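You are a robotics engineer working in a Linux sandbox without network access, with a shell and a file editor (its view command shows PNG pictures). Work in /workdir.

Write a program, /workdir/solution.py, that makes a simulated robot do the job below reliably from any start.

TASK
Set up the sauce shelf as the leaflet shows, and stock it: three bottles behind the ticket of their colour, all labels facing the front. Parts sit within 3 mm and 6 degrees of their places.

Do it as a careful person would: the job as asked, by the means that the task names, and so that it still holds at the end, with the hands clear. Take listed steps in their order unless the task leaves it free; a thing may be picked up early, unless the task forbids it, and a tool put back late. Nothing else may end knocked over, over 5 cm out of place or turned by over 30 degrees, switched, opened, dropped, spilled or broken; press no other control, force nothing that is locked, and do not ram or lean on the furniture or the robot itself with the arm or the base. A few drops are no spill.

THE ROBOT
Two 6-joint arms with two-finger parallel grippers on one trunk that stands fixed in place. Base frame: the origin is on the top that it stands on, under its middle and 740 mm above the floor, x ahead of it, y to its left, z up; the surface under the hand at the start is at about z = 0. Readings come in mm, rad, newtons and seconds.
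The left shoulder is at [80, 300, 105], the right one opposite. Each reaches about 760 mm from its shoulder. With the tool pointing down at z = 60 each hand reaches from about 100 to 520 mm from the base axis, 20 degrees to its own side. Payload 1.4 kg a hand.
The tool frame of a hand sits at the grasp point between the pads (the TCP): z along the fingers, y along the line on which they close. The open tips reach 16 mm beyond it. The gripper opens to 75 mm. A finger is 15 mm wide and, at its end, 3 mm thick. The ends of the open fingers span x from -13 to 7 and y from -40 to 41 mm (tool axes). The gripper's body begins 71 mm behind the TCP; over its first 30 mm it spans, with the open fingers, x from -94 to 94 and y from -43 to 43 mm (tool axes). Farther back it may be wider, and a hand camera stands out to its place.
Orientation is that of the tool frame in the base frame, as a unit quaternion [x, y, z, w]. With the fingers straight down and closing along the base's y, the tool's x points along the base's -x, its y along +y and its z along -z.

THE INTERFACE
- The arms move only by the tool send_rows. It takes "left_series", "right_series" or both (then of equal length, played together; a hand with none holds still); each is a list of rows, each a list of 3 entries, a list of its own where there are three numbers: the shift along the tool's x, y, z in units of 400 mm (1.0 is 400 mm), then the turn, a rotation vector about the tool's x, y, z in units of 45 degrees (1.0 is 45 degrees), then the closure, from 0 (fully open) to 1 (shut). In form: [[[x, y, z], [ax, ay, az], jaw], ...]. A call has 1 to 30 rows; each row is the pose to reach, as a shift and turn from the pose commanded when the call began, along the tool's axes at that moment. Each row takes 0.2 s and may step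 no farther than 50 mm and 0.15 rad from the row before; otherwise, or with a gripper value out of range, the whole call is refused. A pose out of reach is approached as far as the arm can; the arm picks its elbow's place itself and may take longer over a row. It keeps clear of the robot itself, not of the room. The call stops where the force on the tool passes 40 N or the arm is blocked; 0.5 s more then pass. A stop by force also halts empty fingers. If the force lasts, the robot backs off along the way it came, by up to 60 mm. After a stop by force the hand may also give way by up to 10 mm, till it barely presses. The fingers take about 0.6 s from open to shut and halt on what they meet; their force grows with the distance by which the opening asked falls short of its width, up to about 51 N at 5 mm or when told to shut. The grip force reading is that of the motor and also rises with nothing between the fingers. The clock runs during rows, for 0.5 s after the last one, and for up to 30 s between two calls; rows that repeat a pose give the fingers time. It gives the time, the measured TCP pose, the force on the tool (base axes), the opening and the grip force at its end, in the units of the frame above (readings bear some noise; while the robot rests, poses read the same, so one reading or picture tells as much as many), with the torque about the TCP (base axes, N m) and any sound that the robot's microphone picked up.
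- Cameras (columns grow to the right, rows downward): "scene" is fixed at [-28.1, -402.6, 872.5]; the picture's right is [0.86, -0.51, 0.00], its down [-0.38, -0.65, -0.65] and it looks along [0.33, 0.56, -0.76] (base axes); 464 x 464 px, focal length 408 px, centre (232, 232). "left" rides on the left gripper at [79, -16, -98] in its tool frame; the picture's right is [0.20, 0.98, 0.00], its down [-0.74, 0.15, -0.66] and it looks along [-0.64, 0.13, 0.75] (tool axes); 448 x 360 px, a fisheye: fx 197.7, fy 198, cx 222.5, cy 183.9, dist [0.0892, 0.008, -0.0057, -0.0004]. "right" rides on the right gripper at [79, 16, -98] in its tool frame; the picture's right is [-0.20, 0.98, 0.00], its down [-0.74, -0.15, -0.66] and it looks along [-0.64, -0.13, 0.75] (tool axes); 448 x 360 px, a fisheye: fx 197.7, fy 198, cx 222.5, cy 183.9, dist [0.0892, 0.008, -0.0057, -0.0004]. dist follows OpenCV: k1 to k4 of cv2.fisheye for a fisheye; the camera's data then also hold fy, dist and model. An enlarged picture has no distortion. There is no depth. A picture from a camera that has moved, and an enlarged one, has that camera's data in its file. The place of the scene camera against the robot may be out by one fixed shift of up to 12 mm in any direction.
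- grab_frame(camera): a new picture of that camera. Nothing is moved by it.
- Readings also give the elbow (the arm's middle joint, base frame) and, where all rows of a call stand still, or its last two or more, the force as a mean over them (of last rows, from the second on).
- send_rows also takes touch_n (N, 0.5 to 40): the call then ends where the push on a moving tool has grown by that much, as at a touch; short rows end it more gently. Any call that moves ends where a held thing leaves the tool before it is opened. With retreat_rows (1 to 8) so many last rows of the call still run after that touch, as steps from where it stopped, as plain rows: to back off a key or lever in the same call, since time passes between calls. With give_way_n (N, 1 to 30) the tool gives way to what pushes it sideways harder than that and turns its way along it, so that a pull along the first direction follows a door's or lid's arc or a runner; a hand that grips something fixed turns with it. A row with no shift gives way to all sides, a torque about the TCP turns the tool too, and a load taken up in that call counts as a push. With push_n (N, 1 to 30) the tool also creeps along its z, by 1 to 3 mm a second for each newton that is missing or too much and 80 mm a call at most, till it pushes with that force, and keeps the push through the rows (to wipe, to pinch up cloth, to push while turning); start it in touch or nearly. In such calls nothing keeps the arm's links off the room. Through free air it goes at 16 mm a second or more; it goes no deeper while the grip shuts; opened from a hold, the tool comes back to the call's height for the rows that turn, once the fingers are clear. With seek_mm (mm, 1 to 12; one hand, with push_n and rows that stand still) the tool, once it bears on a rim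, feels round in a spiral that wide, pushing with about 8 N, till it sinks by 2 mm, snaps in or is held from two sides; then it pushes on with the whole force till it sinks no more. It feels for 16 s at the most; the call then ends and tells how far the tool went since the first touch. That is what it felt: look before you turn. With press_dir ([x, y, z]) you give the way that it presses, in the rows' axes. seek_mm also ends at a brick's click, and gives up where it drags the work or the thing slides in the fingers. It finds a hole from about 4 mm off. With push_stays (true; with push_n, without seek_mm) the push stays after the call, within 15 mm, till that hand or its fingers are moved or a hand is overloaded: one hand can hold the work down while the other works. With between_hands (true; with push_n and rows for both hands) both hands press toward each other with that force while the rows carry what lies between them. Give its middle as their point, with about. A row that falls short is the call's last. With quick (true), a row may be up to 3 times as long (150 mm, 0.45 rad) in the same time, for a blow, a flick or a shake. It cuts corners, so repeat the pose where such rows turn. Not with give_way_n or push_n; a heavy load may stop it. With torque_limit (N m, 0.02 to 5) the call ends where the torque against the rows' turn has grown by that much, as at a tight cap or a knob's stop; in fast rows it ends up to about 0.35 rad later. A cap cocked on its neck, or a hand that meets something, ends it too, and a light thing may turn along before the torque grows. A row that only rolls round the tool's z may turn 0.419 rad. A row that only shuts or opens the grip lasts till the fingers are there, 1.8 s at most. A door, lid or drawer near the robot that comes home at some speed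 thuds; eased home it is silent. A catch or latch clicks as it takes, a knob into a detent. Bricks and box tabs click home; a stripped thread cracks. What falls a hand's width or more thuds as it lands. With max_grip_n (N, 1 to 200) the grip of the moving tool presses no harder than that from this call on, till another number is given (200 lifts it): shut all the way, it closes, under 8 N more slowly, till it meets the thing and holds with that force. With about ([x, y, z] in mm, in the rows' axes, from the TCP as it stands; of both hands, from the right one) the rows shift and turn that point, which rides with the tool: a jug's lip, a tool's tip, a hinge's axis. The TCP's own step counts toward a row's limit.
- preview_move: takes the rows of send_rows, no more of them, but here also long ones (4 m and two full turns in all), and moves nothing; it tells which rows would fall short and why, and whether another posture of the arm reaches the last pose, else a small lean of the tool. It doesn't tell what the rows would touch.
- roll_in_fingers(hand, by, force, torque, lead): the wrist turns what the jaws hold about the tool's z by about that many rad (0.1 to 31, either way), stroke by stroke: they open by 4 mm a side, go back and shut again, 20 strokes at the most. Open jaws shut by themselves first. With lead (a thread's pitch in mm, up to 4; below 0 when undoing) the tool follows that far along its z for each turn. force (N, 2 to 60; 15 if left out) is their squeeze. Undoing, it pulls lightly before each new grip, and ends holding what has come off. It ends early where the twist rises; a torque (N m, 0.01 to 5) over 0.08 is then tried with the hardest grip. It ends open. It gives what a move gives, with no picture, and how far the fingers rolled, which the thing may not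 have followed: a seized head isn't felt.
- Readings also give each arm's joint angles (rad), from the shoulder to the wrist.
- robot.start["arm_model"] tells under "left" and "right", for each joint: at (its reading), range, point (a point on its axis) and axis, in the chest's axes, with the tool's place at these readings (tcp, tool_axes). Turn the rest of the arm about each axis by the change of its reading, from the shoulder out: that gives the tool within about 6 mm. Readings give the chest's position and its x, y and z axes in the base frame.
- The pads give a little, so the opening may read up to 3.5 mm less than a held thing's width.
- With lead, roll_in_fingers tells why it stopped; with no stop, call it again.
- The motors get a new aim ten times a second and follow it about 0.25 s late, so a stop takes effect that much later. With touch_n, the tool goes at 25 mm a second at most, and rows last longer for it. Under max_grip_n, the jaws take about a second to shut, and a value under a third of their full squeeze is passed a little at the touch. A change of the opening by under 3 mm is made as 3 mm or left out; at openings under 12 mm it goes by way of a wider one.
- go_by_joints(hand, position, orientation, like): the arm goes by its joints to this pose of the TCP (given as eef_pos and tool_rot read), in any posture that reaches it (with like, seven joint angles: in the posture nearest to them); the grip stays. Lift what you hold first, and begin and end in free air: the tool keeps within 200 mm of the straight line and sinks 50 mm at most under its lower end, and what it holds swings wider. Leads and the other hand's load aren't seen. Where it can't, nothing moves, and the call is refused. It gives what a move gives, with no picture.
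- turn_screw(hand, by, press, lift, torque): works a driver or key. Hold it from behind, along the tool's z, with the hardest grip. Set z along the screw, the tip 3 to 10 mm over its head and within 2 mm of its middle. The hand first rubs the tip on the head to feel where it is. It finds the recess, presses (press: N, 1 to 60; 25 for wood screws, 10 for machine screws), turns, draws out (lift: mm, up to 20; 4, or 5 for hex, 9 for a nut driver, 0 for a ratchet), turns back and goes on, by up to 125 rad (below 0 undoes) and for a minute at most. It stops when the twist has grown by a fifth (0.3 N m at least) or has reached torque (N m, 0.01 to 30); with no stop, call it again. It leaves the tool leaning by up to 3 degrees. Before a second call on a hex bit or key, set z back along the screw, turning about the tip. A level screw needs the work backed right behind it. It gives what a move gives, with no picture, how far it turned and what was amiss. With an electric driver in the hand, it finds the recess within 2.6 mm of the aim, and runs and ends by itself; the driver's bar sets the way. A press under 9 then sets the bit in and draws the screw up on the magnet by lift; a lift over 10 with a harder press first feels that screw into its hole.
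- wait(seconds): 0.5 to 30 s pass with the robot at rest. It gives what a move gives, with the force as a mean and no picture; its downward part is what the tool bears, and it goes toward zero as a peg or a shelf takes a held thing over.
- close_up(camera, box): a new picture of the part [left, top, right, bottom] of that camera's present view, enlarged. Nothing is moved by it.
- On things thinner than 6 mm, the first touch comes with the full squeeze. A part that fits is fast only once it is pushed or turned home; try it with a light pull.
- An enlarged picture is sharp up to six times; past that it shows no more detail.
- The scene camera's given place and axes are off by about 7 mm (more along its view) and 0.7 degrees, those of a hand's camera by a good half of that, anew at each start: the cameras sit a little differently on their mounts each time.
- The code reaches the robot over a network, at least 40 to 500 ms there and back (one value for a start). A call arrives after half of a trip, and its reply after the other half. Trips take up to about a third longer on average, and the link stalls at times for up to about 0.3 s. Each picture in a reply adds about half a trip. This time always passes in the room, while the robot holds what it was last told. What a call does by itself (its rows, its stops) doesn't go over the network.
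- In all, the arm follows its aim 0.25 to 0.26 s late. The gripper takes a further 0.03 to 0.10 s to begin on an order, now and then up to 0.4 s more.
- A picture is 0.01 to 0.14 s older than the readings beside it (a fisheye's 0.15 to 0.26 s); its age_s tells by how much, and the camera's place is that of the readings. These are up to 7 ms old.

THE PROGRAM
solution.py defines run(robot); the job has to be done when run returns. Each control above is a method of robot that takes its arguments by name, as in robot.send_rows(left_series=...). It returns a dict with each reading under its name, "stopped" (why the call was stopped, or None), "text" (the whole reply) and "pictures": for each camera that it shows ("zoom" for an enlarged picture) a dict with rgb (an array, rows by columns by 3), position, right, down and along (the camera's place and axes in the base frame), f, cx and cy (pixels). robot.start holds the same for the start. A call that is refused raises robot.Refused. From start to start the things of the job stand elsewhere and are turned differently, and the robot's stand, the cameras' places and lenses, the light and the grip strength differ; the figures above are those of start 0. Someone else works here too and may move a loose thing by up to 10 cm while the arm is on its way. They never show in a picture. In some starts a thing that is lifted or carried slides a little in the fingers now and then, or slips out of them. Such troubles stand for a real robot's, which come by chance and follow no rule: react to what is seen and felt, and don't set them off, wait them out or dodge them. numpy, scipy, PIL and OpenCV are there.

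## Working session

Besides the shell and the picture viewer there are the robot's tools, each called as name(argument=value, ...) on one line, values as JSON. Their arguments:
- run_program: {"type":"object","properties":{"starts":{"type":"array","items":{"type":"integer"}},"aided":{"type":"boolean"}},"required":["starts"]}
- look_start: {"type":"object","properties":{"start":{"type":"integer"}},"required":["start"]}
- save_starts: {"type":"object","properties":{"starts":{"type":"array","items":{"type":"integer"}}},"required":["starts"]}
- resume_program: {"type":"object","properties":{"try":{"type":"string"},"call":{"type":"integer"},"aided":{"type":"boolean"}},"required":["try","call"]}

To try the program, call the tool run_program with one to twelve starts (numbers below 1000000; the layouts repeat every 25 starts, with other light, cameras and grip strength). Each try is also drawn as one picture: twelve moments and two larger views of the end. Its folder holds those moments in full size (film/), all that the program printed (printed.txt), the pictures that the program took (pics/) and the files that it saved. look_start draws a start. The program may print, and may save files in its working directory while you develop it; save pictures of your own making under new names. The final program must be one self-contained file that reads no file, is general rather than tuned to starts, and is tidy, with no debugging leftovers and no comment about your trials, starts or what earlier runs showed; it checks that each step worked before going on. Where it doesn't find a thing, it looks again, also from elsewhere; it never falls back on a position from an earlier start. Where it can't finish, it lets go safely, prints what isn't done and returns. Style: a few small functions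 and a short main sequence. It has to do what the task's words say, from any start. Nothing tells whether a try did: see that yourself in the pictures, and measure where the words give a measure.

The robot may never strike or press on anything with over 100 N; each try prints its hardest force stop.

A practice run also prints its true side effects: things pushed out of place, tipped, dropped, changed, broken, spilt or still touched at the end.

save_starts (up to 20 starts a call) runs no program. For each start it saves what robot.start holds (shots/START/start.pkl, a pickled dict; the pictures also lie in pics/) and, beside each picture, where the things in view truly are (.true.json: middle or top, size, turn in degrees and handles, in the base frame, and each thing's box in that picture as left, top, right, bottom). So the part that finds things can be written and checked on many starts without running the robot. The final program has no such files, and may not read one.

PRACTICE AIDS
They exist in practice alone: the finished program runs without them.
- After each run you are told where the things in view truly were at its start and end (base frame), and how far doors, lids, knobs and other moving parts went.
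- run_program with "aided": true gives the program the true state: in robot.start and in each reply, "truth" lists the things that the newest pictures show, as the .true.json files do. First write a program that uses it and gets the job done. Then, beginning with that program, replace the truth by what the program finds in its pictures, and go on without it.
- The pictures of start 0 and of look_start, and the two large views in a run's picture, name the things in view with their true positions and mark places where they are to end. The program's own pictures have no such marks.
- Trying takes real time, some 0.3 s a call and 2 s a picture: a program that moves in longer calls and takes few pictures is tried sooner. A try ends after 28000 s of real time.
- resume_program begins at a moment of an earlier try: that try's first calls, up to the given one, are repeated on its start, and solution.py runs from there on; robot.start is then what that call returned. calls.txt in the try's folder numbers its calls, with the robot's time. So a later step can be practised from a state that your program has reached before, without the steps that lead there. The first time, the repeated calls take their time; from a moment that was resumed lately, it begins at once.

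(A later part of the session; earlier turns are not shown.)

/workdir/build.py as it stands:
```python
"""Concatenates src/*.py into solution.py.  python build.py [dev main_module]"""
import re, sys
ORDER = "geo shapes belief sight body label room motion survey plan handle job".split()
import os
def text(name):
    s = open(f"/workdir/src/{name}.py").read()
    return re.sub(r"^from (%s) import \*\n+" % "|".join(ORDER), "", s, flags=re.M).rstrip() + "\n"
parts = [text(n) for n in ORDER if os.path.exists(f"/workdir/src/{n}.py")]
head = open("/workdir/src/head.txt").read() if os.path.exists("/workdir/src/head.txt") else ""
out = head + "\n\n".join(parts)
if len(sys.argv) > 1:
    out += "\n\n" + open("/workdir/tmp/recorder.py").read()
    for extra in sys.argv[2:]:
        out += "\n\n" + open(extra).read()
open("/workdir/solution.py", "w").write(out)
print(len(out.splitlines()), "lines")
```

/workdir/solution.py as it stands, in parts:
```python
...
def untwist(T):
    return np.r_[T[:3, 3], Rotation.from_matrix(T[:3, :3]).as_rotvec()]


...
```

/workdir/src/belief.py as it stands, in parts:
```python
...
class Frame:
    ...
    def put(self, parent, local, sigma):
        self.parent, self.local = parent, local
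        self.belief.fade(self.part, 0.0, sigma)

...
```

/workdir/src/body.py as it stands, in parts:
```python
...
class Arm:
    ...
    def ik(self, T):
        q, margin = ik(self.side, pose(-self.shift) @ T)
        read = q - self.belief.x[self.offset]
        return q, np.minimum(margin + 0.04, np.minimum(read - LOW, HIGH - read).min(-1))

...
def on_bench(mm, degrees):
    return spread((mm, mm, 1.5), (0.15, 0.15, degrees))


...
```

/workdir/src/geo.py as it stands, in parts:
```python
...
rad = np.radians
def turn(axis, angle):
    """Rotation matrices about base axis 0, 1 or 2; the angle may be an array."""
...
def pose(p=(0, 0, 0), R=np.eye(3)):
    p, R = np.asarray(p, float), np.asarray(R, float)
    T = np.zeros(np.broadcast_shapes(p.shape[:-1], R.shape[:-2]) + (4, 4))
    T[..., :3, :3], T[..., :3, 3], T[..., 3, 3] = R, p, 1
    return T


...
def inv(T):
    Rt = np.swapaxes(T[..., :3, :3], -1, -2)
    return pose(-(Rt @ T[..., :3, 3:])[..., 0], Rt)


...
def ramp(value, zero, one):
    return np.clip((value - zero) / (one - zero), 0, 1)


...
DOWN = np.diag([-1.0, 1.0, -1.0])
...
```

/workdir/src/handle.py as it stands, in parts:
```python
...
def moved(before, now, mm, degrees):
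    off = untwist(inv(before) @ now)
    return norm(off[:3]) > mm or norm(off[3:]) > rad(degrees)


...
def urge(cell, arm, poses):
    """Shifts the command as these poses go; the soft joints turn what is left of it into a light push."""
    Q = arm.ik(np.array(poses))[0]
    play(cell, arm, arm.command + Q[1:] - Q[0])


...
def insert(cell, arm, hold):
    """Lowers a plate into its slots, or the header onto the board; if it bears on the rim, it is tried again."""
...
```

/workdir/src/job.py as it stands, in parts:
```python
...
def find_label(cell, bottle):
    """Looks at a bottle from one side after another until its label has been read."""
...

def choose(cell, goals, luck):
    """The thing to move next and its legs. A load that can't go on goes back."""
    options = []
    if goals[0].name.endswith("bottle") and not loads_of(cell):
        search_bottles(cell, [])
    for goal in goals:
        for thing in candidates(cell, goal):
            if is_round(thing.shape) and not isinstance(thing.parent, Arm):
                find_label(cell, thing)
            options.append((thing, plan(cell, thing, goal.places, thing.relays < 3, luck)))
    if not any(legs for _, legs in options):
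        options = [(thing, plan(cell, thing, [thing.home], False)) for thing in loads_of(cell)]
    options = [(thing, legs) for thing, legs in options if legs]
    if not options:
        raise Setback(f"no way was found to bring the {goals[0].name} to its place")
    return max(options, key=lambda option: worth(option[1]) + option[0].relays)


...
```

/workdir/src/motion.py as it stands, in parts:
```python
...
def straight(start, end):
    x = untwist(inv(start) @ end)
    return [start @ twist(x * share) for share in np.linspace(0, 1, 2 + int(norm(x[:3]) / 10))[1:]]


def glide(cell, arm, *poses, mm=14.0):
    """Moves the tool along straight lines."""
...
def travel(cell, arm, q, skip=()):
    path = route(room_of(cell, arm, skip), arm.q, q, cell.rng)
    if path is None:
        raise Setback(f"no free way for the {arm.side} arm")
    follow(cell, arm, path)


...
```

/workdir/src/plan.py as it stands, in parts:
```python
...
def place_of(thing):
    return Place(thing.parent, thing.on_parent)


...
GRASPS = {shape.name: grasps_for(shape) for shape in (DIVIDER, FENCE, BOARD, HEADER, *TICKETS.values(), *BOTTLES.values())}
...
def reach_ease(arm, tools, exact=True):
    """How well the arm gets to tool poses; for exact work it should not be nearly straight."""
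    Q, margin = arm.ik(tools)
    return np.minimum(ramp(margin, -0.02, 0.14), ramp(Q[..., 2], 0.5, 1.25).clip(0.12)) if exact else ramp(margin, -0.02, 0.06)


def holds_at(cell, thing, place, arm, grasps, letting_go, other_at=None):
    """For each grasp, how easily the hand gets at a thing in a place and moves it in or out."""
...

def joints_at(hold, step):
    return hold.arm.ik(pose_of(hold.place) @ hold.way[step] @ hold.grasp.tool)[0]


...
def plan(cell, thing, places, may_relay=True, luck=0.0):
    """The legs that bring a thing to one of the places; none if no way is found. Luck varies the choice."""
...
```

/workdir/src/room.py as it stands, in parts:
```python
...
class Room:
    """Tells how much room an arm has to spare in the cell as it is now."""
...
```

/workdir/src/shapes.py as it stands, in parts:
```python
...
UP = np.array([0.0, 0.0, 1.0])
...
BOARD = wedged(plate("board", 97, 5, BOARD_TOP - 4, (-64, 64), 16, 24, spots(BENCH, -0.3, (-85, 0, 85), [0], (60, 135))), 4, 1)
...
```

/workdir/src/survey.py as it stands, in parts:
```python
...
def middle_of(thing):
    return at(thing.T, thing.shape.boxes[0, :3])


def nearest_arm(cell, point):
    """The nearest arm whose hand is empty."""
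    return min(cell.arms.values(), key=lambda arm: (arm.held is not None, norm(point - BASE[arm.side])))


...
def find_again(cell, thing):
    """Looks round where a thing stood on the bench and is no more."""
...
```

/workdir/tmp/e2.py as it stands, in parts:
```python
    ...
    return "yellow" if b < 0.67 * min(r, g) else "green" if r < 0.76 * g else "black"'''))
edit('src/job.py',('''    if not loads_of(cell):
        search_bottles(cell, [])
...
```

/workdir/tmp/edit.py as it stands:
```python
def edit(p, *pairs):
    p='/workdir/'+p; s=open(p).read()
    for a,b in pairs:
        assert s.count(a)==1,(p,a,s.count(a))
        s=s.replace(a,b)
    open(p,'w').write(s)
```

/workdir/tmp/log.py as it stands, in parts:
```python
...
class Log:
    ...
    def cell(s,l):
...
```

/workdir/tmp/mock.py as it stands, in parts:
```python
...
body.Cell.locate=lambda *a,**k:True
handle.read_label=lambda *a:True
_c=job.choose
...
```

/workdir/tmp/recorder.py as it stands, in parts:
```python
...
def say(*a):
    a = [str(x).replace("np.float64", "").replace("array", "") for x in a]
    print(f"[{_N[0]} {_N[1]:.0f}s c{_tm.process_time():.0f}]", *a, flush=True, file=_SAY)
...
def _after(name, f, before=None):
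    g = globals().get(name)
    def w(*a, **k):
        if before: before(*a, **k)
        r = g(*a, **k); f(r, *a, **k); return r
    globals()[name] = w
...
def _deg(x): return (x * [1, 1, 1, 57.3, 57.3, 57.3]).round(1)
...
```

```bash
cd /workdir && cp -r src old/src_ctx12a && python - <<'EOF'
import sys; sys.path.insert(0,'tmp')
from edit import edit
edit('src/job.py',
('''def choose(cell, goals, luck):''','''def pushes_on(cell, arm, board):
    """Yields ways to turn the rack by a near corner: their ease, the rack's pose afterwards and the path of the tool."""
    rack, pivot = cell.rack, pose((0, 75, 0))
    for side in (-1, 1):
        swing = rack.home.local @ pivot @ pose(R=turn(2, -side * rad(np.arange(-8, 21, 4)))) @ inv(pivot)
        with supposed_at(rack, swing[-1]):
            ease, room = ease_of_taking(cell, arm, board), Room(cell, arm, 0, skip=[rack])
        for roll in rad(np.arange(0, 360, 30)):
            tools = swing @ pose((109 * side, -105, 20), turn(1, side * rad(45)) @ turn(2, roll) @ DOWN) @ pose(-16 * UP)
            yield ease * min(*reach_ease(arm, tools, False), *ramp(room(arm.ik(tools)[0]), 0, 12)), swing[-1], tools


def turn_rack(cell, board):
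    """Turns the rack a little, if the board in it can hardly be taken as it stands."""
    rack, arm = cell.rack, nearest_arm(cell, middle_of(board))
    rack.home = rack.home or place_of(rack)
    if ease_of_taking(cell, arm, board) > 0.45 or moved(rack.home.local, rack.T, 30, 14):
        return
    ease, after, tools = max(pushes_on(cell, arm, board), key=lambda push: push[0])
    if ease:
        arm.opening = 0.0
        travel(cell, arm, arm.ik(tools[0])[0])
        with contextlib.suppress(Setback):
            for T in [*tools[1:], tools[-1]]:
                urge(cell, arm, [arm.T, *straight(arm.T, T)])
        rack.put(None, after, on_bench(10, 4))
        glide(cell, arm, arm.T @ pose(-60 * UP))
        find_again(cell, rack)


def choose(cell, goals, luck):'''),
('''                find_label(cell, thing)
            options''','''                find_label(cell, thing)
            if thing.shape is BOARD and thing.parent is cell.rack:
                turn_rack(cell, thing)
            options'''))
edit('src/plan.py',
('''def joints_at(hold, step):''','''def ease_of_taking(cell, arm, thing):
    return max(hold.ease for hold in holds_at(cell, thing, place_of(thing), arm, GRASPS[thing.shape.name], False))


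@contextlib.contextmanager
def supposed_at(thing, local):
    """Lets a thing count as standing elsewhere for a while."""
    thing.local, before = local, thing.local
    yield
    thing.local = before


def joints_at(hold, step):'''))
EOF
sed -i 's/^handle.read_label=lambda \*a:True/handle.read_label=lambda *a:True\njob.find_again=lambda c,t:print("find_again",xyy(t.T).round())/' tmp/mock.py
cd tmp; (N=4 timeout 500 python mock.py 22 & N=4 timeout 500 python mock.py 7; wait) 2>&1 | tail
```

```text
7 D.99Ll20x0.99 D.99Ll10x0.99 D.99Ll10x0.99 D.99Ll10x0.99 B.19Ll-10x-85z95.53 H.98Ll20x0>Rl90x90.21 H.00Rl90x90.23 F.99Ll20x0.99 calls 113 rows 861 pics 67 [40.    0.12] 23s
find_again [256. 588.  -5.]
22 D.99Ll10x0.99 D.99Ll10x0.99 D.99Ll10x0.99 D.99Ll10x0.99 B.73Ll50x0z140>Rl60x58z140.71 B.00Rl60x58z139.71 H.86Ll10x0>Rl100x-61.61 H.00Rl100x-61.61 F.99Ll20x0.99 calls 142 rows 1100 pics 69 [38.36  0.12] 24s
```

```bash
cd /workdir && cat tmp/recorder.py; cat tmp/say.sh; cat tmp/only.py
```

```text
# ---- development only
import pickle as _pk, time as _tm, sys as _sys, traceback as _tb
_LOG = open("log.pkl", "wb")
_N = [0, 0.0]
_SAY = open("say.txt", "w")
def _state(cell):
    ix = {id(t): i for i, t in enumerate(cell.things)}
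    fr = lambda f: dict(part=f.part, local=f.local, name=f.shape.name if f.shape else None, white=getattr(f, "white", None),
                        extra={k: v for k, v in vars(f).items() if k not in ("belief", "shape", "part", "parent", "local", "white", "home")},
                        home=f.home and (ix.get(id(f.home.parent)), f.home.local),
                        parent=None if f.parent is None else getattr(f.parent, "side", ix.get(id(f.parent))))
    return dict(x=cell.belief.x.copy(), P=cell.belief.P.copy(), things=[fr(t) for t in cell.things], cams={k: fr(c) for k, c in cell.cameras.items()},
                bounds=dict(cell.bounds), arms={s: dict(read=a.read, gap=a.gap, grasp=a.grasp and tuple(a.grasp), command=a.command, opening=a.opening, held=ix.get(id(a.held))) for s, a in cell.arms.items()})
def _dump(**k):
    _pk.dump(dict(k, call=_N[0], clock=_N[1]), _LOG); _LOG.flush()
def say(*a):
    a = [str(x).replace("np.float64", "").replace("array", "") for x in a]
    print(f"[{_N[0]} {_N[1]:.0f}s c{_tm.process_time():.0f}]", *a, flush=True, file=_SAY)
def mark(cell):
    _dump(kind="mark", state=_state(cell)); say("MARK")
class _Rec:
    def __init__(s, robot):
        s.r, s.start, s.Refused, s.last = robot, robot.start, robot.Refused, None
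        _dump(kind="start", reply=dict(robot.start))
    def __getattr__(s, name):
        def call(**k):
            _N[0] += 1
            r = getattr(s.r, name)(**k); _N[1] = r.get("clock", _N[1]); s.last = r
            _dump(kind="call", name=name, args=k, reply={a: b for a, b in r.items() if a != "pictures"})
            if r.get("stopped") or "out of reach" in r["text"]: say("STOP", r.get("stopped"), [l for l in r["text"].split("\n") if "reach" in l])
            if "sound" in r["text"] or "heard" in r["text"]: say("SOUND", [l for l in r["text"].split("\n") if "sound" in l or "heard" in l])
            return r
        return call
_init, _snap, _locate, _match = Cell.__init__, Cell.snap, Cell.locate, Cell.match
def _i(s, robot): _init(s, _Rec(robot)); _CELL.append(s)
_CELL = []
def _s(s, name, box=None):
    p = _snap(s, name, box); r = s.robot.last
    _dump(kind="snap", cam=name, box=box, data=r["pictures"][name if box is None else "zoom"], truth=r.get("truth"), state=_state(s), by=[f.name for f in _tb.extract_stack()[-5:-1]])
    return p
def _m(s, *a, **k): m = _match(s, *a, **k); s.last = getattr(s, "last", []) + [(m.count, round(m.share, 2))]; return m
def _l(s, picture, thing, *a, **k):
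    s.last = []; before = inv(picture.camera.T) @ thing.T; ok = _locate(s, picture, thing, *a, **k); e = untwist(inv(before) @ inv(picture.camera.T) @ thing.T)
    say("   locate", thing.shape.name, "ok" if ok else "NO", s.last, e[:3].round(1), np.degrees(e[3:]).round(1)); return ok
Cell.__init__, Cell.snap, Cell.locate, Cell.match = _i, _s, _l, _m
np.set_printoptions(precision=2, suppress=True, linewidth=200)
def _after(name, f, before=None):
    g = globals().get(name)
    def w(*a, **k):
        if before: before(*a, **k)
        r = g(*a, **k); f(r, *a, **k); return r
    globals()[name] = w
def _hold(h): return (h.arm.side[0], round(h.ease, 2), h.grasp.tool[:3, 3].round(), round(np.degrees(np.arctan2(-h.grasp.tool[2, 0], -h.grasp.tool[2, 2]))), round(h.grasp.width), h.way[0, 1:3, 3].round())
def _deg(x): return (x * [1, 1, 1, 57.3, 57.3, 57.3]).round(1)
_H = [None]
_after("choose", lambda r, *a: say("PLAN", r[0].shape.name, [_hold(h) for leg in r[1] for h in leg]), lambda cell, *a: mark(cell))
_after("insert", lambda *a: None, lambda cell, arm, hold: _H.__setitem__(0, hold))
_after("swoop", lambda r, cell, arm, *a: say("swoop", feet_off(arm.held, _H[0].place)[[0, -1]].round(1).tolist(), (r * 1000).round()))
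_after("lower", lambda r, cell, arm, hold, a, b: say("lower", b, feet_off(arm.held, hold.place)[[0, -1]].round(1).tolist()))
_after("look_at_feet", lambda r, cell, hold, *eyes: say("feet", len(eyes), feet_off(hold.arm.held, hold.place)[[0, -1]].round(1).tolist()))
_after("sinks_in", lambda r, cell, arm, hold, d: say("sinks", r, feet_off(arm.held, hold.place)[[0, -1]].round(1).tolist()))
_after("check", lambda r, cell, t: say("CHECK", t.shape.name, _deg(untwist(inv(t.local) @ t.on_parent))))
_after("settle", lambda r, cell, arm, T, *a, **k: arm.held and say("settled", _deg(untwist(inv(T @ arm.held.on_parent) @ arm.held.T))))
_after("leans", lambda r, cell, board, header: say("LEANS", r, at(inv(cell.deck.T), middle_of(header)).round(1)))
_after("stand", lambda r, cell, arm, hold: say("stood", feet_off(arm.held, hold.place).round(1).tolist()), lambda cell, arm, hold: _H.__setitem__(0, hold))
_after("pick_up", lambda r, cell, thing, hold: say("HELD gap", hold.arm.gap, _deg(untwist(thing.local @ hold.grasp.tool))))
_after("let_go", lambda r, cell, hold: say("SITS", _H[1].shape.name, _deg(untwist(inv(hold.place.local) @ _H[1].on_parent))), lambda cell, hold: _H.__setitem__(slice(1, 2), [hold.arm.held]))
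_after("recover", lambda *a: None, lambda cell, trouble: (say("SETBACK", trouble), cell.snap("scene")))
_after("review", lambda r, cell: [say("REVIEW", t.shape.name, _deg(untwist(t.on_parent))) for t in cell.family(cell.deck)[1:]], mark)
def _wrap(run):
    def go(robot):
        try: run(robot)
        except Exception as e: say('CRASH', _tb.format_exc())
        else: say("FINISHED")
        finally:
            if _CELL:
                _CELL[0].snap("scene"); _dump(kind="end", state=_state(_CELL[0]))
                for t in _CELL[0].things: say("END", t.shape.name, t.T[:3, 3].round(1), round(np.degrees(yaw_of(t.T)), 1))
    return go
if "run" in globals(): run = _wrap(run)
_after("straighten", lambda r, cell, n: say("STRAIGHT", at(inv(cell.deck.T), middle_of(cell.named("header")[0])).round(1)), lambda cell, n: mark(cell))
#!/bin/bash
# say.sh RUN a b [grep]
awk -F'[][ ]' -v a=$2 -v b=$3 '$2>=a && $2<=b' /workdir/runs/$1/say.txt | sed 's/\[  */[/g; s/  */ /g; s/ c[0-9]*\]/]/; s/(\([-0-9.]*\))/\1/g; s/-0\. /0 /g; s/\. / /g; s/\.,/,/g; s/\.\]/]/g; s/, /,/g' | grep -E "${4:-.}" | cut -c1-190
_steps = steps_of
def steps_of(cell): return itertools.islice(_steps(cell), 2)
```

```bash
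cd /workdir && cat >> tmp/recorder.py <<'EOF'
_after("turn_rack", lambda r, cell, b: say("RACK", _deg(untwist(inv(cell.rack.home.local) @ cell.rack.T))))
EOF
python build.py dev && python -c "import ast;ast.parse(open('solution.py').read())"
```

```text
2471 lines
```

run_program(starts=[122,107,104,133,148,138,131,103,114,117,121,124], aided=true)

```text
start 122: the program ran to its end; ended at 1739 s after 922 calls; force stops 0; side effects: none; picture: runs/026_start122/film.png
truly, at the start (base frame, mm): shelf deck middle [279.0, 294.0, 18.0], turned 97.0 degrees; lane divider middle [191.0, 494.0, 48.0], turned -25.0 degrees; lane divider middle [206.0, 525.0, 48.0], turned -25.0 degrees; lane divider middle [220.0, 556.0, 48.0], turned -25.0 degrees; lane divider middle [234.0, 587.0, 48.0], turned -25.0 degrees; front fence middle [249.0, 619.0, 45.0], turned -25.0 degrees; back board middle [285.0, 696.0, 94.0], turned -25.0 degrees; header sign middle [266.0, 656.0, 30.0], turned -25.0 degrees; price ticket middle [213.0, -81.0, 30.0], turned -89.0 degrees; mild sauce bottle middle [305.0, 25.0, 59.0], turned -55.0 degrees; mild sauce bottle middle [466.0, 217.0, 59.0], turned -138.0 degrees; mild sauce bottle middle [492.0, -96.0, 59.0], turned -52.0 degrees; price ticket middle [210.0, 75.0, 30.0], turned -89.0 degrees; medium sauce bottle middle [298.0, -59.0, 59.0], turned -117.0 degrees; medium sauce bottle middle [389.0, 27.0, 59.0], turned -15.0 degrees; medium sauce bottle middle [464.0, 120.0, 59.0], turned -167.0 degrees
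truly, at the end (base frame, mm): shelf deck middle [279.0, 294.0, 18.0], turned 97.0 degrees; lane divider middle [261.0, 388.0, 53.0], turned 6.0 degrees; lane divider middle [268.0, 325.0, 53.0], turned 7.0 degrees; lane divider middle [275.0, 261.0, 53.0], turned 6.0 degrees; lane divider middle [282.0, 197.0, 53.0], turned 6.0 degrees; front fence middle [352.0, 302.0, 50.0], turned -83.0 degrees; back board middle [190.0, 283.0, 99.0], turned -84.0 degrees; header sign middle [189.0, 283.0, 197.0], turned 96.0 degrees; price ticket middle [378.0, 240.0, 47.0], turned 96.0 degrees; mild sauce bottle middle [227.0, 225.0, 95.0], turned 96.0 degrees; mild sauce bottle middle [328.0, 235.0, 95.0], turned 97.0 degrees; mild sauce bottle middle [277.0, 229.0, 95.0], turned 95.0 degrees; price ticket middle [371.0, 304.0, 47.0], turned 96.0 degrees; medium sauce bottle middle [321.0, 297.0, 95.0], turned 95.0 degrees; medium sauce bottle middle [269.0, 291.0, 95.0], turned 94.0 degrees; medium sauce bottle middle [219.0, 287.0, 95.0], turned 92.0 degrees
Setback: the board jams
Setback: the board jams
The shelf is set up and stocked.

start 107: the program ran to its end; ended at 1317 s after 691 calls; force stops 0; side effects: none; picture: runs/026_start107/film.png
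truly, at the start (base frame, mm): shelf deck middle [358.0, 380.0, 18.0], turned -90.0 degrees; lane divider middle [229.0, 532.0, 48.0], turned 5.0 degrees; lane divider middle [226.0, 566.0, 48.0], turned 5.0 degrees; lane divider middle [224.0, 600.0, 48.0], turned 5.0 degrees; lane divider middle [221.0, 634.0, 48.0], turned 5.0 degrees; front fence middle [218.0, 669.0, 45.0], turned 5.0 degrees; back board middle [211.0, 754.0, 94.0], turned 5.0 degrees; header sign middle [215.0, 710.0, 30.0], turned 5.0 degrees; price ticket middle [111.0, 64.0, 30.0], turned -98.0 degrees; mild sauce bottle middle [305.0, 118.0, 59.0], turned -59.0 degrees; mild sauce bottle middle [387.0, 207.0, 59.0], turned -140.0 degrees; mild sauce bottle middle [472.0, 20.0, 59.0], turned -77.0 degrees; price ticket middle [132.0, 219.0, 30.0], turned -98.0 degrees; medium sauce bottle middle [306.0, 14.0, 59.0], turned -101.0 degrees; medium sauce bottle middle [390.0, 126.0, 59.0], turned -25.0 degrees; medium sauce bottle middle [486.0, 201.0, 59.0], turned -168.0 degrees
truly, at the end (base frame, mm): shelf deck middle [358.0, 380.0, 18.0], turned -90.0 degrees; lane divider middle [364.0, 475.0, 53.0], turned 0.0 degrees; lane divider middle [365.0, 412.0, 53.0], turned 0.0 degrees; lane divider middle [365.0, 348.0, 53.0], turned 0.0 degrees; lane divider middle [365.0, 284.0, 53.0], turned 0.0 degrees; front fence middle [284.0, 380.0, 50.0], turned 90.0 degrees; back board middle [447.0, 380.0, 99.0], turned 90.0 degrees; header sign middle [447.0, 380.0, 197.0], turned -90.0 degrees; price ticket middle [265.0, 444.0, 47.0], turned -90.0 degrees; mild sauce bottle middle [366.0, 442.0, 95.0], turned -91.0 degrees; mild sauce bottle middle [419.0, 445.0, 95.0], turned -90.0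 degrees; mild sauce bottle middle [315.0, 443.0, 95.0], turned -88.0 degrees; price ticket middle [265.0, 380.0, 47.0], turned -90.0 degrees; medium sauce bottle middle [419.0, 380.0, 95.0], turned -90.0 degrees; medium sauce bottle middle [314.0, 380.0, 95.0], turned -90.0 degrees; medium sauce bottle middle [368.0, 381.0, 95.0], turned -89.0 degrees
The shelf is set up and stocked.

start 104: the program ran to its end; ended at 1162 s after 638 calls; force stops 0; side effects: none; picture: runs/026_start104/film.png
truly, at the start (base frame, mm): shelf deck middle [355.0, 199.0, 18.0], turned -80.0 degrees; lane divider middle [349.0, 372.0, 48.0], turned 6.0 degrees; lane divider middle [345.0, 406.0, 48.0], turned 6.0 degrees; lane divider middle [341.0, 440.0, 48.0], turned 6.0 degrees; lane divider middle [338.0, 473.0, 48.0], turned 6.0 degrees; front fence middle [334.0, 508.0, 45.0], turned 6.0 degrees; back board middle [325.0, 593.0, 94.0], turned 6.0 degrees; header sign middle [329.0, 549.0, 30.0], turned 6.0 degrees; price ticket middle [122.0, -48.0, 30.0], turned -96.0 degrees; mild sauce bottle middle [305.0, -75.0, 59.0], turned -55.0 degrees; mild sauce bottle middle [387.0, 7.0, 59.0], turned -140.0 degrees; mild sauce bottle middle [566.0, -130.0, 59.0], turned -59.0 degrees; price ticket middle [138.0, 107.0, 30.0], turned -96.0 degrees; medium sauce bottle middle [306.0, -170.0, 59.0], turned -120.0 degrees; medium sauce bottle middle [387.0, -75.0, 59.0], turned -30.0 degrees; medium sauce bottle middle [473.0, 15.0, 59.0], turned -174.0 degrees
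truly, at the end (base frame, mm): shelf deck middle [355.0, 199.0, 18.0], turned -80.0 degrees; lane divider middle [346.0, 294.0, 53.0], turned 10.0 degrees; lane divider middle [357.0, 231.0, 53.0], turned 10.0 degrees; lane divider middle [368.0, 168.0, 53.0], turned 10.0 degrees; lane divider middle [379.0, 105.0, 53.0], turned 10.0 degrees; front fence middle [282.0, 186.0, 50.0], turned -80.0 degrees; back board middle [443.0, 214.0, 99.0], turned -80.0 degrees; header sign middle [443.0, 214.0, 197.0], turned -80.0 degrees; price ticket middle [253.0, 246.0, 47.0], turned -80.0 degrees; mild sauce bottle middle [355.0, 263.0, 95.0], turned -81.0 degrees; mild sauce bottle middle [405.0, 273.0, 95.0], turned -80.0 degrees; mild sauce bottle middle [302.0, 252.0, 95.0], turned -81.0 degrees; price ticket middle [264.0, 183.0, 47.0], turned -80.0 degrees; medium sauce bottle middle [416.0, 208.0, 95.0], turned -80.0 degrees; medium sauce bottle middle [363.0, 199.0, 95.0], turned -80.0 degrees; medium sauce bottle middle [313.0, 193.0, 95.0], turned -81.0 degrees
The shelf is set up and stocked.

start 133: the program ran to its end; ended at 1198 s after 690 calls; force stops 0; side effects: none; picture: runs/026_start133/film.png
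truly, at the start (base frame, mm): shelf deck middle [359.0, 197.0, 18.0], turned -100.0 degrees; lane divider middle [303.0, 393.0, 48.0], turned -4.0 degrees; lane divider middle [305.0, 427.0, 48.0], turned -4.0 degrees; lane divider middle [307.0, 461.0, 48.0], turned -4.0 degrees; lane divider middle [309.0, 495.0, 48.0], turned -4.0 degrees; front fence middle [311.0, 530.0, 45.0], turned -4.0 degrees; back board middle [316.0, 615.0, 94.0], turned -4.0 degrees; header sign middle [314.0, 571.0, 30.0], turned -4.0 degrees; price ticket middle [169.0, -110.0, 30.0], turned -103.0 degrees; mild sauce bottle middle [305.0, -76.0, 59.0], turned -63.0 degrees; mild sauce bottle middle [387.0, 7.0, 59.0], turned -140.0 degrees; mild sauce bottle middle [515.0, -178.0, 59.0], turned -52.0 degrees; price ticket middle [203.0, 42.0, 30.0], turned -103.0 degrees; medium sauce bottle middle [298.0, -173.0, 59.0], turned -112.0 degrees; medium sauce bottle middle [387.0, -75.0, 59.0], turned -30.0 degrees; medium sauce bottle middle [544.0, 14.0, 59.0], turned -177.0 degrees
truly, at the end (base frame, mm): shelf deck middle [359.0, 197.0, 18.0], turned -100.0 degrees; lane divider middle [383.0, 290.0, 53.0], turned -10.0 degrees; lane divider middle [373.0, 227.0, 53.0], turned -10.0 degrees; lane divider middle [361.0, 164.0, 53.0], turned -10.0 degrees; lane divider middle [350.0, 101.0, 53.0], turned -10.0 degrees; front fence middle [287.0, 209.0, 50.0], turned -100.0 degrees; back board middle [449.0, 181.0, 99.0], turned -100.0 degrees; header sign middle [452.0, 180.0, 197.0], turned -100.0 degrees; price ticket middle [279.0, 276.0, 47.0], turned -100.0 degrees; mild sauce bottle middle [380.0, 257.0, 95.0], turned -99.0 degrees; mild sauce bottle middle [431.0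, 248.0, 95.0], turned -100.0 degrees; mild sauce bottle middle [328.0, 264.0, 95.0], turned -100.0 degrees; price ticket middle [268.0, 213.0, 47.0], turned -100.0 degrees; medium sauce bottle middle [420.0, 185.0, 95.0], turned -101.0 degrees; medium sauce bottle middle [320.0, 203.0, 95.0], turned -96.0 degrees; medium sauce bottle middle [372.0, 197.0, 95.0], turned -102.0 degrees
Setback: a pose is out of the left arm's reach
Setback: the left arm stopped short (stopped in row 5 (left hand): the held thing left the tool; the commanded pose is now the measured one)
The shelf is set up and stocked.

start 148: the program ran to its end; ended at 709 s after 368 calls; force stops 0; side effects: none; picture: runs/026_start148/film.png
truly, at the start (base frame, mm): shelf deck middle [343.0, 202.0, 18.0], turned -11.0 degrees; lane divider middle [281.0, 403.0, 48.0], turned -14.0 degrees; lane divider middle [289.0, 436.0, 48.0], turned -14.0 degrees; lane divider middle [298.0, 469.0, 48.0], turned -14.0 degrees; lane divider middle [306.0, 502.0, 48.0], turned -14.0 degrees; front fence middle [314.0, 536.0, 45.0], turned -14.0 degrees; back board middle [334.0, 619.0, 94.0], turned -14.0 degrees; header sign middle [324.0, 576.0, 30.0], turned -14.0 degrees; price ticket middle [96.0, -98.0, 30.0], turned -108.0 degrees; mild sauce bottle middle [305.0, -75.0, 59.0], turned -55.0 degrees; mild sauce bottle middle [387.0, 7.0, 59.0], turned -140.0 degrees; mild sauce bottle middle [583.0, -63.0, 59.0], turned -70.0 degrees; price ticket middle [143.0, 51.0, 30.0], turned -108.0 degrees; medium sauce bottle middle [305.0, -157.0, 59.0], turned -115.0 degrees; medium sauce bottle middle [387.0, -75.0, 59.0], turned -30.0 degrees; medium sauce bottle middle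 [469.0, 7.0, 59.0], turned -160.0 degrees
truly, at the end (base frame, mm): shelf deck middle [343.0, 202.0, 18.0], turned -11.0 degrees; lane divider middle [313.0, 216.0, 53.0], turned -101.0 degrees; lane divider middle [250.0, 228.0, 53.0], turned -101.0 degrees; lane divider middle [376.0, 204.0, 53.0], turned -101.0 degrees; lane divider middle [439.0, 192.0, 53.0], turned -101.0 degrees; front fence middle [329.0, 132.0, 50.0], turned -11.0 degrees; back board middle [359.0, 289.0, 99.0], turned -11.0 degrees; header sign middle [360.0, 289.0, 197.0], turned -11.0 degrees; price ticket middle [95.0, -97.0, 30.0], turned -107.0 degrees; mild sauce bottle middle [305.0, -75.0, 59.0], turned -55.0 degrees; mild sauce bottle middle [387.0, 7.0, 59.0], turned -140.0 degrees; mild sauce bottle middle [583.0, -63.0, 59.0], turned -70.0 degrees; price ticket middle [325.0, 111.0, 47.0], turned -11.0 degrees; medium sauce bottle middle [305.0, -157.0, 59.0], turned -115.0 degrees; medium sauce bottle middle [387.0, -75.0, 59.0], turned -30.0 degrees; medium sauce bottle middle [469.0, 7.0, 59.0], turned -160.0 degrees
Setback: the left arm stopped short (held back)
Setback: no way was found to bring the green ticket to its place
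Setback: no way was found to bring the green ticket to its place
Setback: no way was found to bring the green ticket to its place
Setback: no way was found to bring the green ticket to its place
Setback: no way was found to bring the green ticket to its place
Setback: no way was found to bring the green ticket to its place
Given up: no way was found to bring the green ticket to its place
Not in place: green ticket, black ticket, green bottle, yellow bottle, black bottle, green bottle, yellow bottle, black bottle, green bottle, yellow bottle, black bottle

start 138: the program ran to its end; ended at 1043 s after 606 calls; force stops 0; side effects: none; picture: runs/026_start138/film.png
truly, at the start (base frame, mm): shelf deck middle [343.0, 199.0, 18.0], turned -82.0 degrees; lane divider middle [320.0, 383.0, 48.0], turned 9.0 degrees; lane divider middle [315.0, 417.0, 48.0], turned 9.0 degrees; lane divider middle [310.0, 451.0, 48.0], turned 9.0 degrees; lane divider middle [304.0, 484.0, 48.0], turned 9.0 degrees; front fence middle [299.0, 519.0, 45.0], turned 9.0 degrees; back board middle [286.0, 603.0, 94.0], turned 9.0 degrees; header sign middle [293.0, 559.0, 30.0], turned 9.0 degrees; price ticket middle [168.0, -92.0, 30.0], turned -96.0 degrees; mild sauce bottle middle [296.0, -77.0, 59.0], turned -77.0 degrees; mild sauce bottle middle [387.0, 7.0, 59.0], turned -140.0 degrees; mild sauce bottle middle [471.0, -193.0, 59.0], turned -91.0 degrees; price ticket middle [184.0, 63.0, 30.0], turned -96.0 degrees; medium sauce bottle middle [307.0, -198.0, 59.0], turned -95.0 degrees; medium sauce bottle middle [387.0, -75.0, 59.0], turned -30.0 degrees; medium sauce bottle middle [485.0, 25.0, 59.0], turned -163.0 degrees
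truly, at the end (base frame, mm): shelf deck middle [343.0, 199.0, 18.0], turned -82.0 degrees; lane divider middle [337.0, 295.0, 53.0], turned 8.0 degrees; lane divider middle [346.0, 231.0, 53.0], turned 8.0 degrees; lane divider middle [355.0, 168.0, 53.0], turned 8.0 degrees; lane divider middle [364.0, 104.0, 53.0], turned 8.0 degrees; front fence middle [271.0, 189.0, 50.0], turned -82.0 degrees; back board middle [432.0, 210.0, 99.0], turned -82.0 degrees; header sign middle [433.0, 210.0, 197.0], turned -82.0 degrees; price ticket middle [243.0, 250.0, 47.0], turned -82.0 degrees; mild sauce bottle middle [346.0, 260.0, 95.0], turned -82.0 degrees; mild sauce bottle middle [396.0, 269.0, 95.0], turned -82.0 degrees; mild sauce bottle middle [296.0, 255.0, 95.0], turned -82.0 degrees; price ticket middle [251.0, 186.0, 47.0], turned -82.0 degrees; medium sauce bottle middle [403.0, 204.0, 95.0], turned -83.0 degrees; medium sauce bottle middle [352.0, 195.0, 95.0], turned -84.0 degrees; medium sauce bottle middle [300.0, 190.0, 95.0], turned -83.0 degrees
The shelf is set up and stocked.

start 131: the program ran to its end; ended at 1558 s after 781 calls; force stops 0; side effects: none; picture: runs/026_start131/film.png
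truly, at the start (base frame, mm): shelf deck middle [309.0, 206.0, 18.0], turned -173.0 degrees; lane divider middle [365.0, 355.0, 48.0], turned -1.0 degrees; lane divider middle [365.0, 389.0, 48.0], turned -1.0 degrees; lane divider middle [366.0, 423.0, 48.0], turned -1.0 degrees; lane divider middle [367.0, 457.0, 48.0], turned -1.0 degrees; front fence middle [367.0, 492.0, 45.0], turned -1.0 degrees; back board middle [369.0, 577.0, 94.0], turned -1.0 degrees; header sign middle [368.0, 533.0, 30.0], turned -1.0 degrees; price ticket middle [174.0, -151.0, 30.0], turned -82.0 degrees; mild sauce bottle middle [299.0, -75.0, 59.0], turned -60.0 degrees; mild sauce bottle middle [387.0, 7.0, 59.0], turned -140.0 degrees; mild sauce bottle middle [567.0, -120.0, 59.0], turned -97.0 degrees; price ticket middle [152.0, 3.0, 30.0], turned -82.0 degrees; medium sauce bottle middle [311.0, -162.0, 59.0], turned -102.0 degrees; medium sauce bottle middle [387.0, -75.0, 59.0], turned -30.0 degrees; medium sauce bottle middle [469.0, 7.0, 59.0], turned -160.0 degrees
truly, at the end (base frame, mm): shelf deck middle [309.0, 206.0, 18.0], turned -173.0 degrees; lane divider middle [342.0, 202.0, 53.0], turned -83.0 degrees; lane divider middle [405.0, 211.0, 53.0], turned -83.0 degrees; lane divider middle [279.0, 194.0, 53.0], turned -83.0 degrees; lane divider middle [215.0, 185.0, 53.0], turned -83.0 degrees; front fence middle [300.0, 278.0, 50.0], turned 7.0 degrees; back board middle [321.0, 117.0, 99.0], turned 7.0 degrees; header sign middle [322.0, 117.0, 197.0], turned -173.0 degrees; price ticket middle [361.0, 305.0, 47.0], turned -173.0 degrees; mild sauce bottle middle [380.0, 153.0, 95.0], turned -174.0 degrees; mild sauce bottle middle [375.0, 205.0,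 95.0], turned -173.0 degrees; mild sauce bottle middle [369.0, 257.0, 95.0], turned -173.0 degrees; price ticket middle [297.0, 297.0, 47.0], turned -172.0 degrees; medium sauce bottle middle [317.0, 144.0, 95.0], turned -172.0 degrees; medium sauce bottle middle [305.0, 250.0, 95.0], turned -173.0 degrees; medium sauce bottle middle [314.0, 196.0, 95.0], turned -173.0 degrees
The shelf is set up and stocked.

start 103: the program ran to its end; ended at 1764 s after 745 calls; force stops 0; side effects: none; picture: runs/026_start103/film.png
truly, at the start (base frame, mm): shelf deck middle [377.0, 269.0, 18.0], turned -175.0 degrees; lane divider middle [283.0, 475.0, 48.0], turned 29.0 degrees; lane divider middle [266.0, 505.0, 48.0], turned 29.0 degrees; lane divider middle [250.0, 535.0, 48.0], turned 29.0 degrees; lane divider middle [234.0, 565.0, 48.0], turned 29.0 degrees; front fence middle [217.0, 595.0, 45.0], turned 29.0 degrees; back board middle [176.0, 670.0, 94.0], turned 29.0 degrees; header sign middle [197.0, 631.0, 30.0], turned 29.0 degrees; price ticket middle [219.0, -92.0, 30.0], turned -92.0 degrees; mild sauce bottle middle [305.0, 25.0, 59.0], turned -55.0 degrees; mild sauce bottle middle [387.0, 107.0, 59.0], turned -140.0 degrees; mild sauce bottle middle [462.0, -76.0, 59.0], turned -80.0 degrees; price ticket middle [225.0, 64.0, 30.0], turned -92.0 degrees; medium sauce bottle middle [297.0, -57.0, 59.0], turned -99.0 degrees; medium sauce bottle middle [387.0, 25.0, 59.0], turned -30.0 degrees; medium sauce bottle middle [469.0, 107.0, 59.0], turned -160.0 degrees
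truly, at the end (base frame, mm): shelf deck middle [377.0, 269.0, 18.0], turned -175.0 degrees; lane divider middle [346.0, 259.0, 53.0], turned -86.0 degrees; lane divider middle [409.0, 264.0, 53.0], turned -85.0 degrees; lane divider middle [282.0, 254.0, 53.0], turned -86.0 degrees; lane divider middle [473.0, 269.0, 53.0], turned -86.0 degrees; front fence middle [371.0, 342.0, 50.0], turned 5.0 degrees; back board middle [385.0, 180.0, 99.0], turned 5.0 degrees; header sign middle [385.0, 180.0, 197.0], turned -175.0 degrees; price ticket middle [434.0, 366.0, 47.0], turned -176.0 degrees; mild sauce bottle middle [438.0, 316.0, 95.0], turned -176.0 degrees; mild sauce bottle middle [442.0, 266.0, 95.0], turned -175.0 degrees; mild sauce bottle middle [448.0, 213.0, 95.0], turned -174.0 degrees; price ticket middle [370.0, 361.0, 47.0], turned -175.0 degrees; medium sauce bottle middle [384.0, 208.0, 95.0], turned -173.0 degrees; medium sauce bottle middle [373.0, 312.0, 95.0], turned -176.0 degrees; medium sauce bottle middle [381.0, 259.0, 95.0], turned -177.0 degrees
The shelf is set up and stocked.

start 114: the program ran to its end; ended at 1182 s after 627 calls; force stops 0; side effects: none; picture: runs/026_start114/film.png
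truly, at the start (base frame, mm): shelf deck middle [374.0, 282.0, 18.0], turned -3.0 degrees; lane divider middle [382.0, 468.0, 48.0], turned 16.0 degrees; lane divider middle [372.0, 500.0, 48.0], turned 16.0 degrees; lane divider middle [363.0, 533.0, 48.0], turned 16.0 degrees; lane divider middle [353.0, 566.0, 48.0], turned 16.0 degrees; front fence middle [343.0, 599.0, 45.0], turned 16.0 degrees; back board middle [319.0, 681.0, 94.0], turned 16.0 degrees; header sign middle [332.0, 639.0, 30.0], turned 16.0 degrees; price ticket middle [102.0, 63.0, 30.0], turned -103.0 degrees; mild sauce bottle middle [305.0, 25.0, 59.0], turned -55.0 degrees; mild sauce bottle middle [387.0, 107.0, 59.0], turned -140.0 degrees; mild sauce bottle middle [521.0, -68.0, 59.0], turned -107.0 degrees; price ticket middle [139.0, 215.0, 30.0], turned -103.0 degrees; medium sauce bottle middle [303.0, -91.0, 59.0], turned -107.0 degrees; medium sauce bottle middle [387.0, 25.0, 59.0], turned -30.0 degrees; medium sauce bottle middle [472.0, 114.0, 59.0], turned -162.0 degrees
truly, at the end (base frame, mm): shelf deck middle [374.0, 282.0, 18.0], turned -3.0 degrees; lane divider middle [406.0, 287.0, 53.0], turned -93.0 degrees; lane divider middle [342.0, 291.0, 53.0], turned -94.0 degrees; lane divider middle [278.0, 295.0, 53.0], turned -94.0 degrees; lane divider middle [470.0, 284.0, 53.0], turned 87.0 degrees; front fence middle [370.0, 209.0, 50.0], turned -3.0 degrees; back board middle [379.0, 371.0, 99.0], turned -3.0 degrees; header sign middle [380.0, 372.0, 197.0], turned -3.0 degrees; price ticket middle [304.0, 193.0, 47.0], turned -3.0 degrees; mild sauce bottle middle [312.0, 294.0, 95.0], turned -2.0 degrees; mild sauce bottle middle [313.0, 347.0, 95.0],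 turned -4.0 degrees; mild sauce bottle middle [310.0, 244.0, 95.0], turned -6.0 degrees; price ticket middle [368.0, 190.0, 47.0], turned -4.0 degrees; medium sauce bottle middle [378.0, 341.0, 95.0], turned -5.0 degrees; medium sauce bottle middle [379.0, 291.0, 95.0], turned -3.0 degrees; medium sauce bottle middle [372.0, 237.0, 95.0], turned -2.0 degrees
The shelf is set up and stocked.

start 117: the program ran to its end; ended at 541 s after 285 calls; force stops 0; side effects: none; picture: runs/026_start117/film.png
truly, at the start (base frame, mm): shelf deck middle [324.0, 193.0, 18.0], turned 20.0 degrees; lane divider middle [409.0, 379.0, 48.0], turned 8.0 degrees; lane divider middle [405.0, 413.0, 48.0], turned 8.0 degrees; lane divider middle [400.0, 446.0, 48.0], turned 8.0 degrees; lane divider middle [395.0, 480.0, 48.0], turned 8.0 degrees; front fence middle [391.0, 515.0, 45.0], turned 8.0 degrees; back board middle [379.0, 599.0, 94.0], turned 8.0 degrees; header sign middle [385.0, 555.0, 30.0], turned 8.0 degrees; price ticket middle [175.0, -153.0, 30.0], turned -95.0 degrees; mild sauce bottle middle [305.0, -75.0, 59.0], turned -55.0 degrees; mild sauce bottle middle [387.0, 7.0, 59.0], turned -140.0 degrees; mild sauce bottle middle [549.0, -108.0, 59.0], turned -79.0 degrees; price ticket middle [188.0, 2.0, 30.0], turned -95.0 degrees; medium sauce bottle middle [293.0, -164.0, 59.0], turned -101.0 degrees; medium sauce bottle middle [387.0, -75.0, 59.0], turned -30.0 degrees; medium sauce bottle middle [470.0, 3.0, 59.0], turned 172.0 degrees
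truly, at the end (base frame, mm): shelf deck middle [324.0, 193.0, 18.0], turned 20.0 degrees; lane divider middle [411.0, 232.0, 53.0], turned -70.0 degrees; lane divider middle [351.0, 211.0, 53.0], turned -70.0 degrees; lane divider middle [291.0, 190.0, 53.0], turned -71.0 degrees; lane divider middle [231.0, 168.0, 53.0], turned -70.0 degrees; front fence middle [391.0, 515.0, 45.0], turned 8.0 degrees; back board middle [293.0, 277.0, 99.0], turned 20.0 degrees; header sign middle [290.0, 285.0, 61.0], turned 20.0 degrees; price ticket middle [175.0, -153.0, 30.0], turned -95.0 degrees; mild sauce bottle middle [305.0, -75.0, 59.0], turned -55.0 degrees; mild sauce bottle middle [387.0, 7.0, 59.0], turned -140.0 degrees; mild sauce bottle middle [549.0, -108.0, 59.0], turned -79.0 degrees; price ticket middle [188.0, 2.0, 30.0], turned -95.0 degrees; medium sauce bottle middle [293.0, -164.0, 59.0], turned -101.0 degrees; medium sauce bottle middle [387.0, -75.0, 59.0], turned -30.0 degrees; medium sauce bottle middle [470.0, 3.0, 59.0], turned 172.0 degrees
Setback: no way was found to bring the header to its place
Setback: no way was found to bring the header to its place
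Setback: no way was found to bring the header to its place
Setback: no way was found to bring the header to its place
Setback: no way was found to bring the header to its place
Setback: no way was found to bring the header to its place
Setback: no way was found to bring the header to its place
Given up: no way was found to bring the header to its place
Not in place: header, fence, green ticket, yellow ticket, black ticket, green bottle, yellow bottle, black bottle, green bottle, yellow bottle, black bottle, green bottle, yellow bottle, black bottle

start 121: the program ran to its end; ended at 1217 s after 688 calls; force stops 0; side effects: none; picture: runs/026_start121/film.png
truly, at the start (base frame, mm): shelf deck middle [322.0, 178.0, 18.0], turned -93.0 degrees; lane divider middle [304.0, 375.0, 48.0], turned -7.0 degrees; lane divider middle [308.0, 409.0, 48.0], turned -7.0 degrees; lane divider middle [312.0, 443.0, 48.0], turned -7.0 degrees; lane divider middle [317.0, 476.0, 48.0], turned -7.0 degrees; front fence middle [321.0, 511.0, 45.0], turned -7.0 degrees; back board middle [332.0, 595.0, 94.0], turned -7.0 degrees; header sign middle [327.0, 552.0, 30.0], turned -7.0 degrees; price ticket middle [142.0, -37.0, 30.0], turned -74.0 degrees; mild sauce bottle middle [305.0, -75.0, 59.0], turned -55.0 degrees; mild sauce bottle middle [387.0, 7.0, 59.0], turned -140.0 degrees; mild sauce bottle middle [591.0, -117.0, 59.0], turned -94.0 degrees; price ticket middle [100.0, 113.0, 30.0], turned -74.0 degrees; medium sauce bottle middle [304.0, -180.0, 59.0], turned -114.0 degrees; medium sauce bottle middle [387.0, -75.0, 59.0], turned -30.0 degrees; medium sauce bottle middle [475.0, 24.0, 59.0], turned -168.0 degrees
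truly, at the end (base frame, mm): shelf deck middle [322.0, 178.0, 18.0], turned -93.0 degrees; lane divider middle [334.0, 274.0, 53.0], turned -3.0 degrees; lane divider middle [331.0, 210.0, 53.0], turned -3.0 degrees; lane divider middle [327.0, 146.0, 53.0], turned -3.0 degrees; lane divider middle [324.0, 82.0, 53.0], turned -3.0 degrees; front fence middle [249.0, 182.0, 50.0], turned -93.0 degrees; back board middle [410.0, 174.0, 99.0], turned -93.0 degrees; header sign middle [412.0, 174.0, 197.0], turned -93.0 degrees; price ticket middle [233.0, 248.0, 47.0], turned -94.0 degrees; mild sauce bottle middle [337.0, 239.0, 95.0], turned -94.0 degrees; mild sauce bottle middle [386.0, 239.0, 95.0], turned -93.0 degrees; mild sauce bottle middle [287.0, 243.0, 95.0], turned -91.0 degrees; price ticket middle [229.0, 184.0, 47.0], turned -94.0 degrees; medium sauce bottle middle [381.0, 171.0, 95.0], turned -94.0 degrees; medium sauce bottle middle [332.0, 178.0, 95.0], turned -93.0 degrees; medium sauce bottle middle [280.0, 179.0, 95.0], turned -94.0 degrees
The shelf is set up and stocked.

start 124: the program ran to its end; ended at 1264 s after 696 calls; force stops 0; side effects: none; picture: runs/026_start124/film.png
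truly, at the start (base frame, mm): shelf deck middle [316.0, 196.0, 18.0], turned -81.0 degrees; lane divider middle [351.0, 390.0, 48.0], turned -7.0 degrees; lane divider middle [355.0, 424.0, 48.0], turned -7.0 degrees; lane divider middle [358.0, 458.0, 48.0], turned -7.0 degrees; lane divider middle [362.0, 491.0, 48.0], turned -7.0 degrees; front fence middle [366.0, 526.0, 45.0], turned -7.0 degrees; back board middle [376.0, 611.0, 94.0], turned -7.0 degrees; header sign middle [371.0, 567.0, 30.0], turned -7.0 degrees; price ticket middle [192.0, -158.0, 30.0], turned -62.0 degrees; mild sauce bottle middle [305.0, -75.0, 59.0], turned -55.0 degrees; mild sauce bottle middle [387.0, 7.0, 59.0], turned -140.0 degrees; mild sauce bottle middle [475.0, -200.0, 59.0], turned -111.0 degrees; price ticket middle [119.0, -20.0, 30.0], turned -62.0 degrees; medium sauce bottle middle [301.0, -169.0, 59.0], turned -149.0 degrees; medium sauce bottle middle [387.0, -75.0, 59.0], turned -30.0 degrees; medium sauce bottle middle [479.0, 17.0, 59.0], turned -165.0 degrees
truly, at the end (base frame, mm): shelf deck middle [316.0, 196.0, 18.0], turned -81.0 degrees; lane divider middle [307.0, 292.0, 53.0], turned 9.0 degrees; lane divider middle [318.0, 229.0, 53.0], turned 9.0 degrees; lane divider middle [328.0, 166.0, 53.0], turned 9.0 degrees; lane divider middle [339.0, 103.0, 53.0], turned 9.0 degrees; front fence middle [244.0, 184.0, 50.0], turned -81.0 degrees; back board middle [404.0, 211.0, 99.0], turned -81.0 degrees; header sign middle [404.0, 210.0, 197.0], turned -81.0 degrees; price ticket middle [214.0, 244.0, 47.0], turned -81.0 degrees; mild sauce bottle middle [317.0, 259.0, 95.0], turned -82.0 degrees; mild sauce bottle middle [366.0, 270.0, 95.0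], turned -81.0 degrees; mild sauce bottle middle [263.0, 253.0, 95.0], turned -81.0 degrees; price ticket middle [224.0, 182.0, 47.0], turned -81.0 degrees; medium sauce bottle middle [376.0, 205.0, 95.0], turned -81.0 degrees; medium sauce bottle middle [326.0, 199.0, 95.0], turned -81.0 degrees; medium sauce bottle middle [272.0, 188.0, 95.0], turned -82.0 degrees
The shelf is set up and stocked.
```

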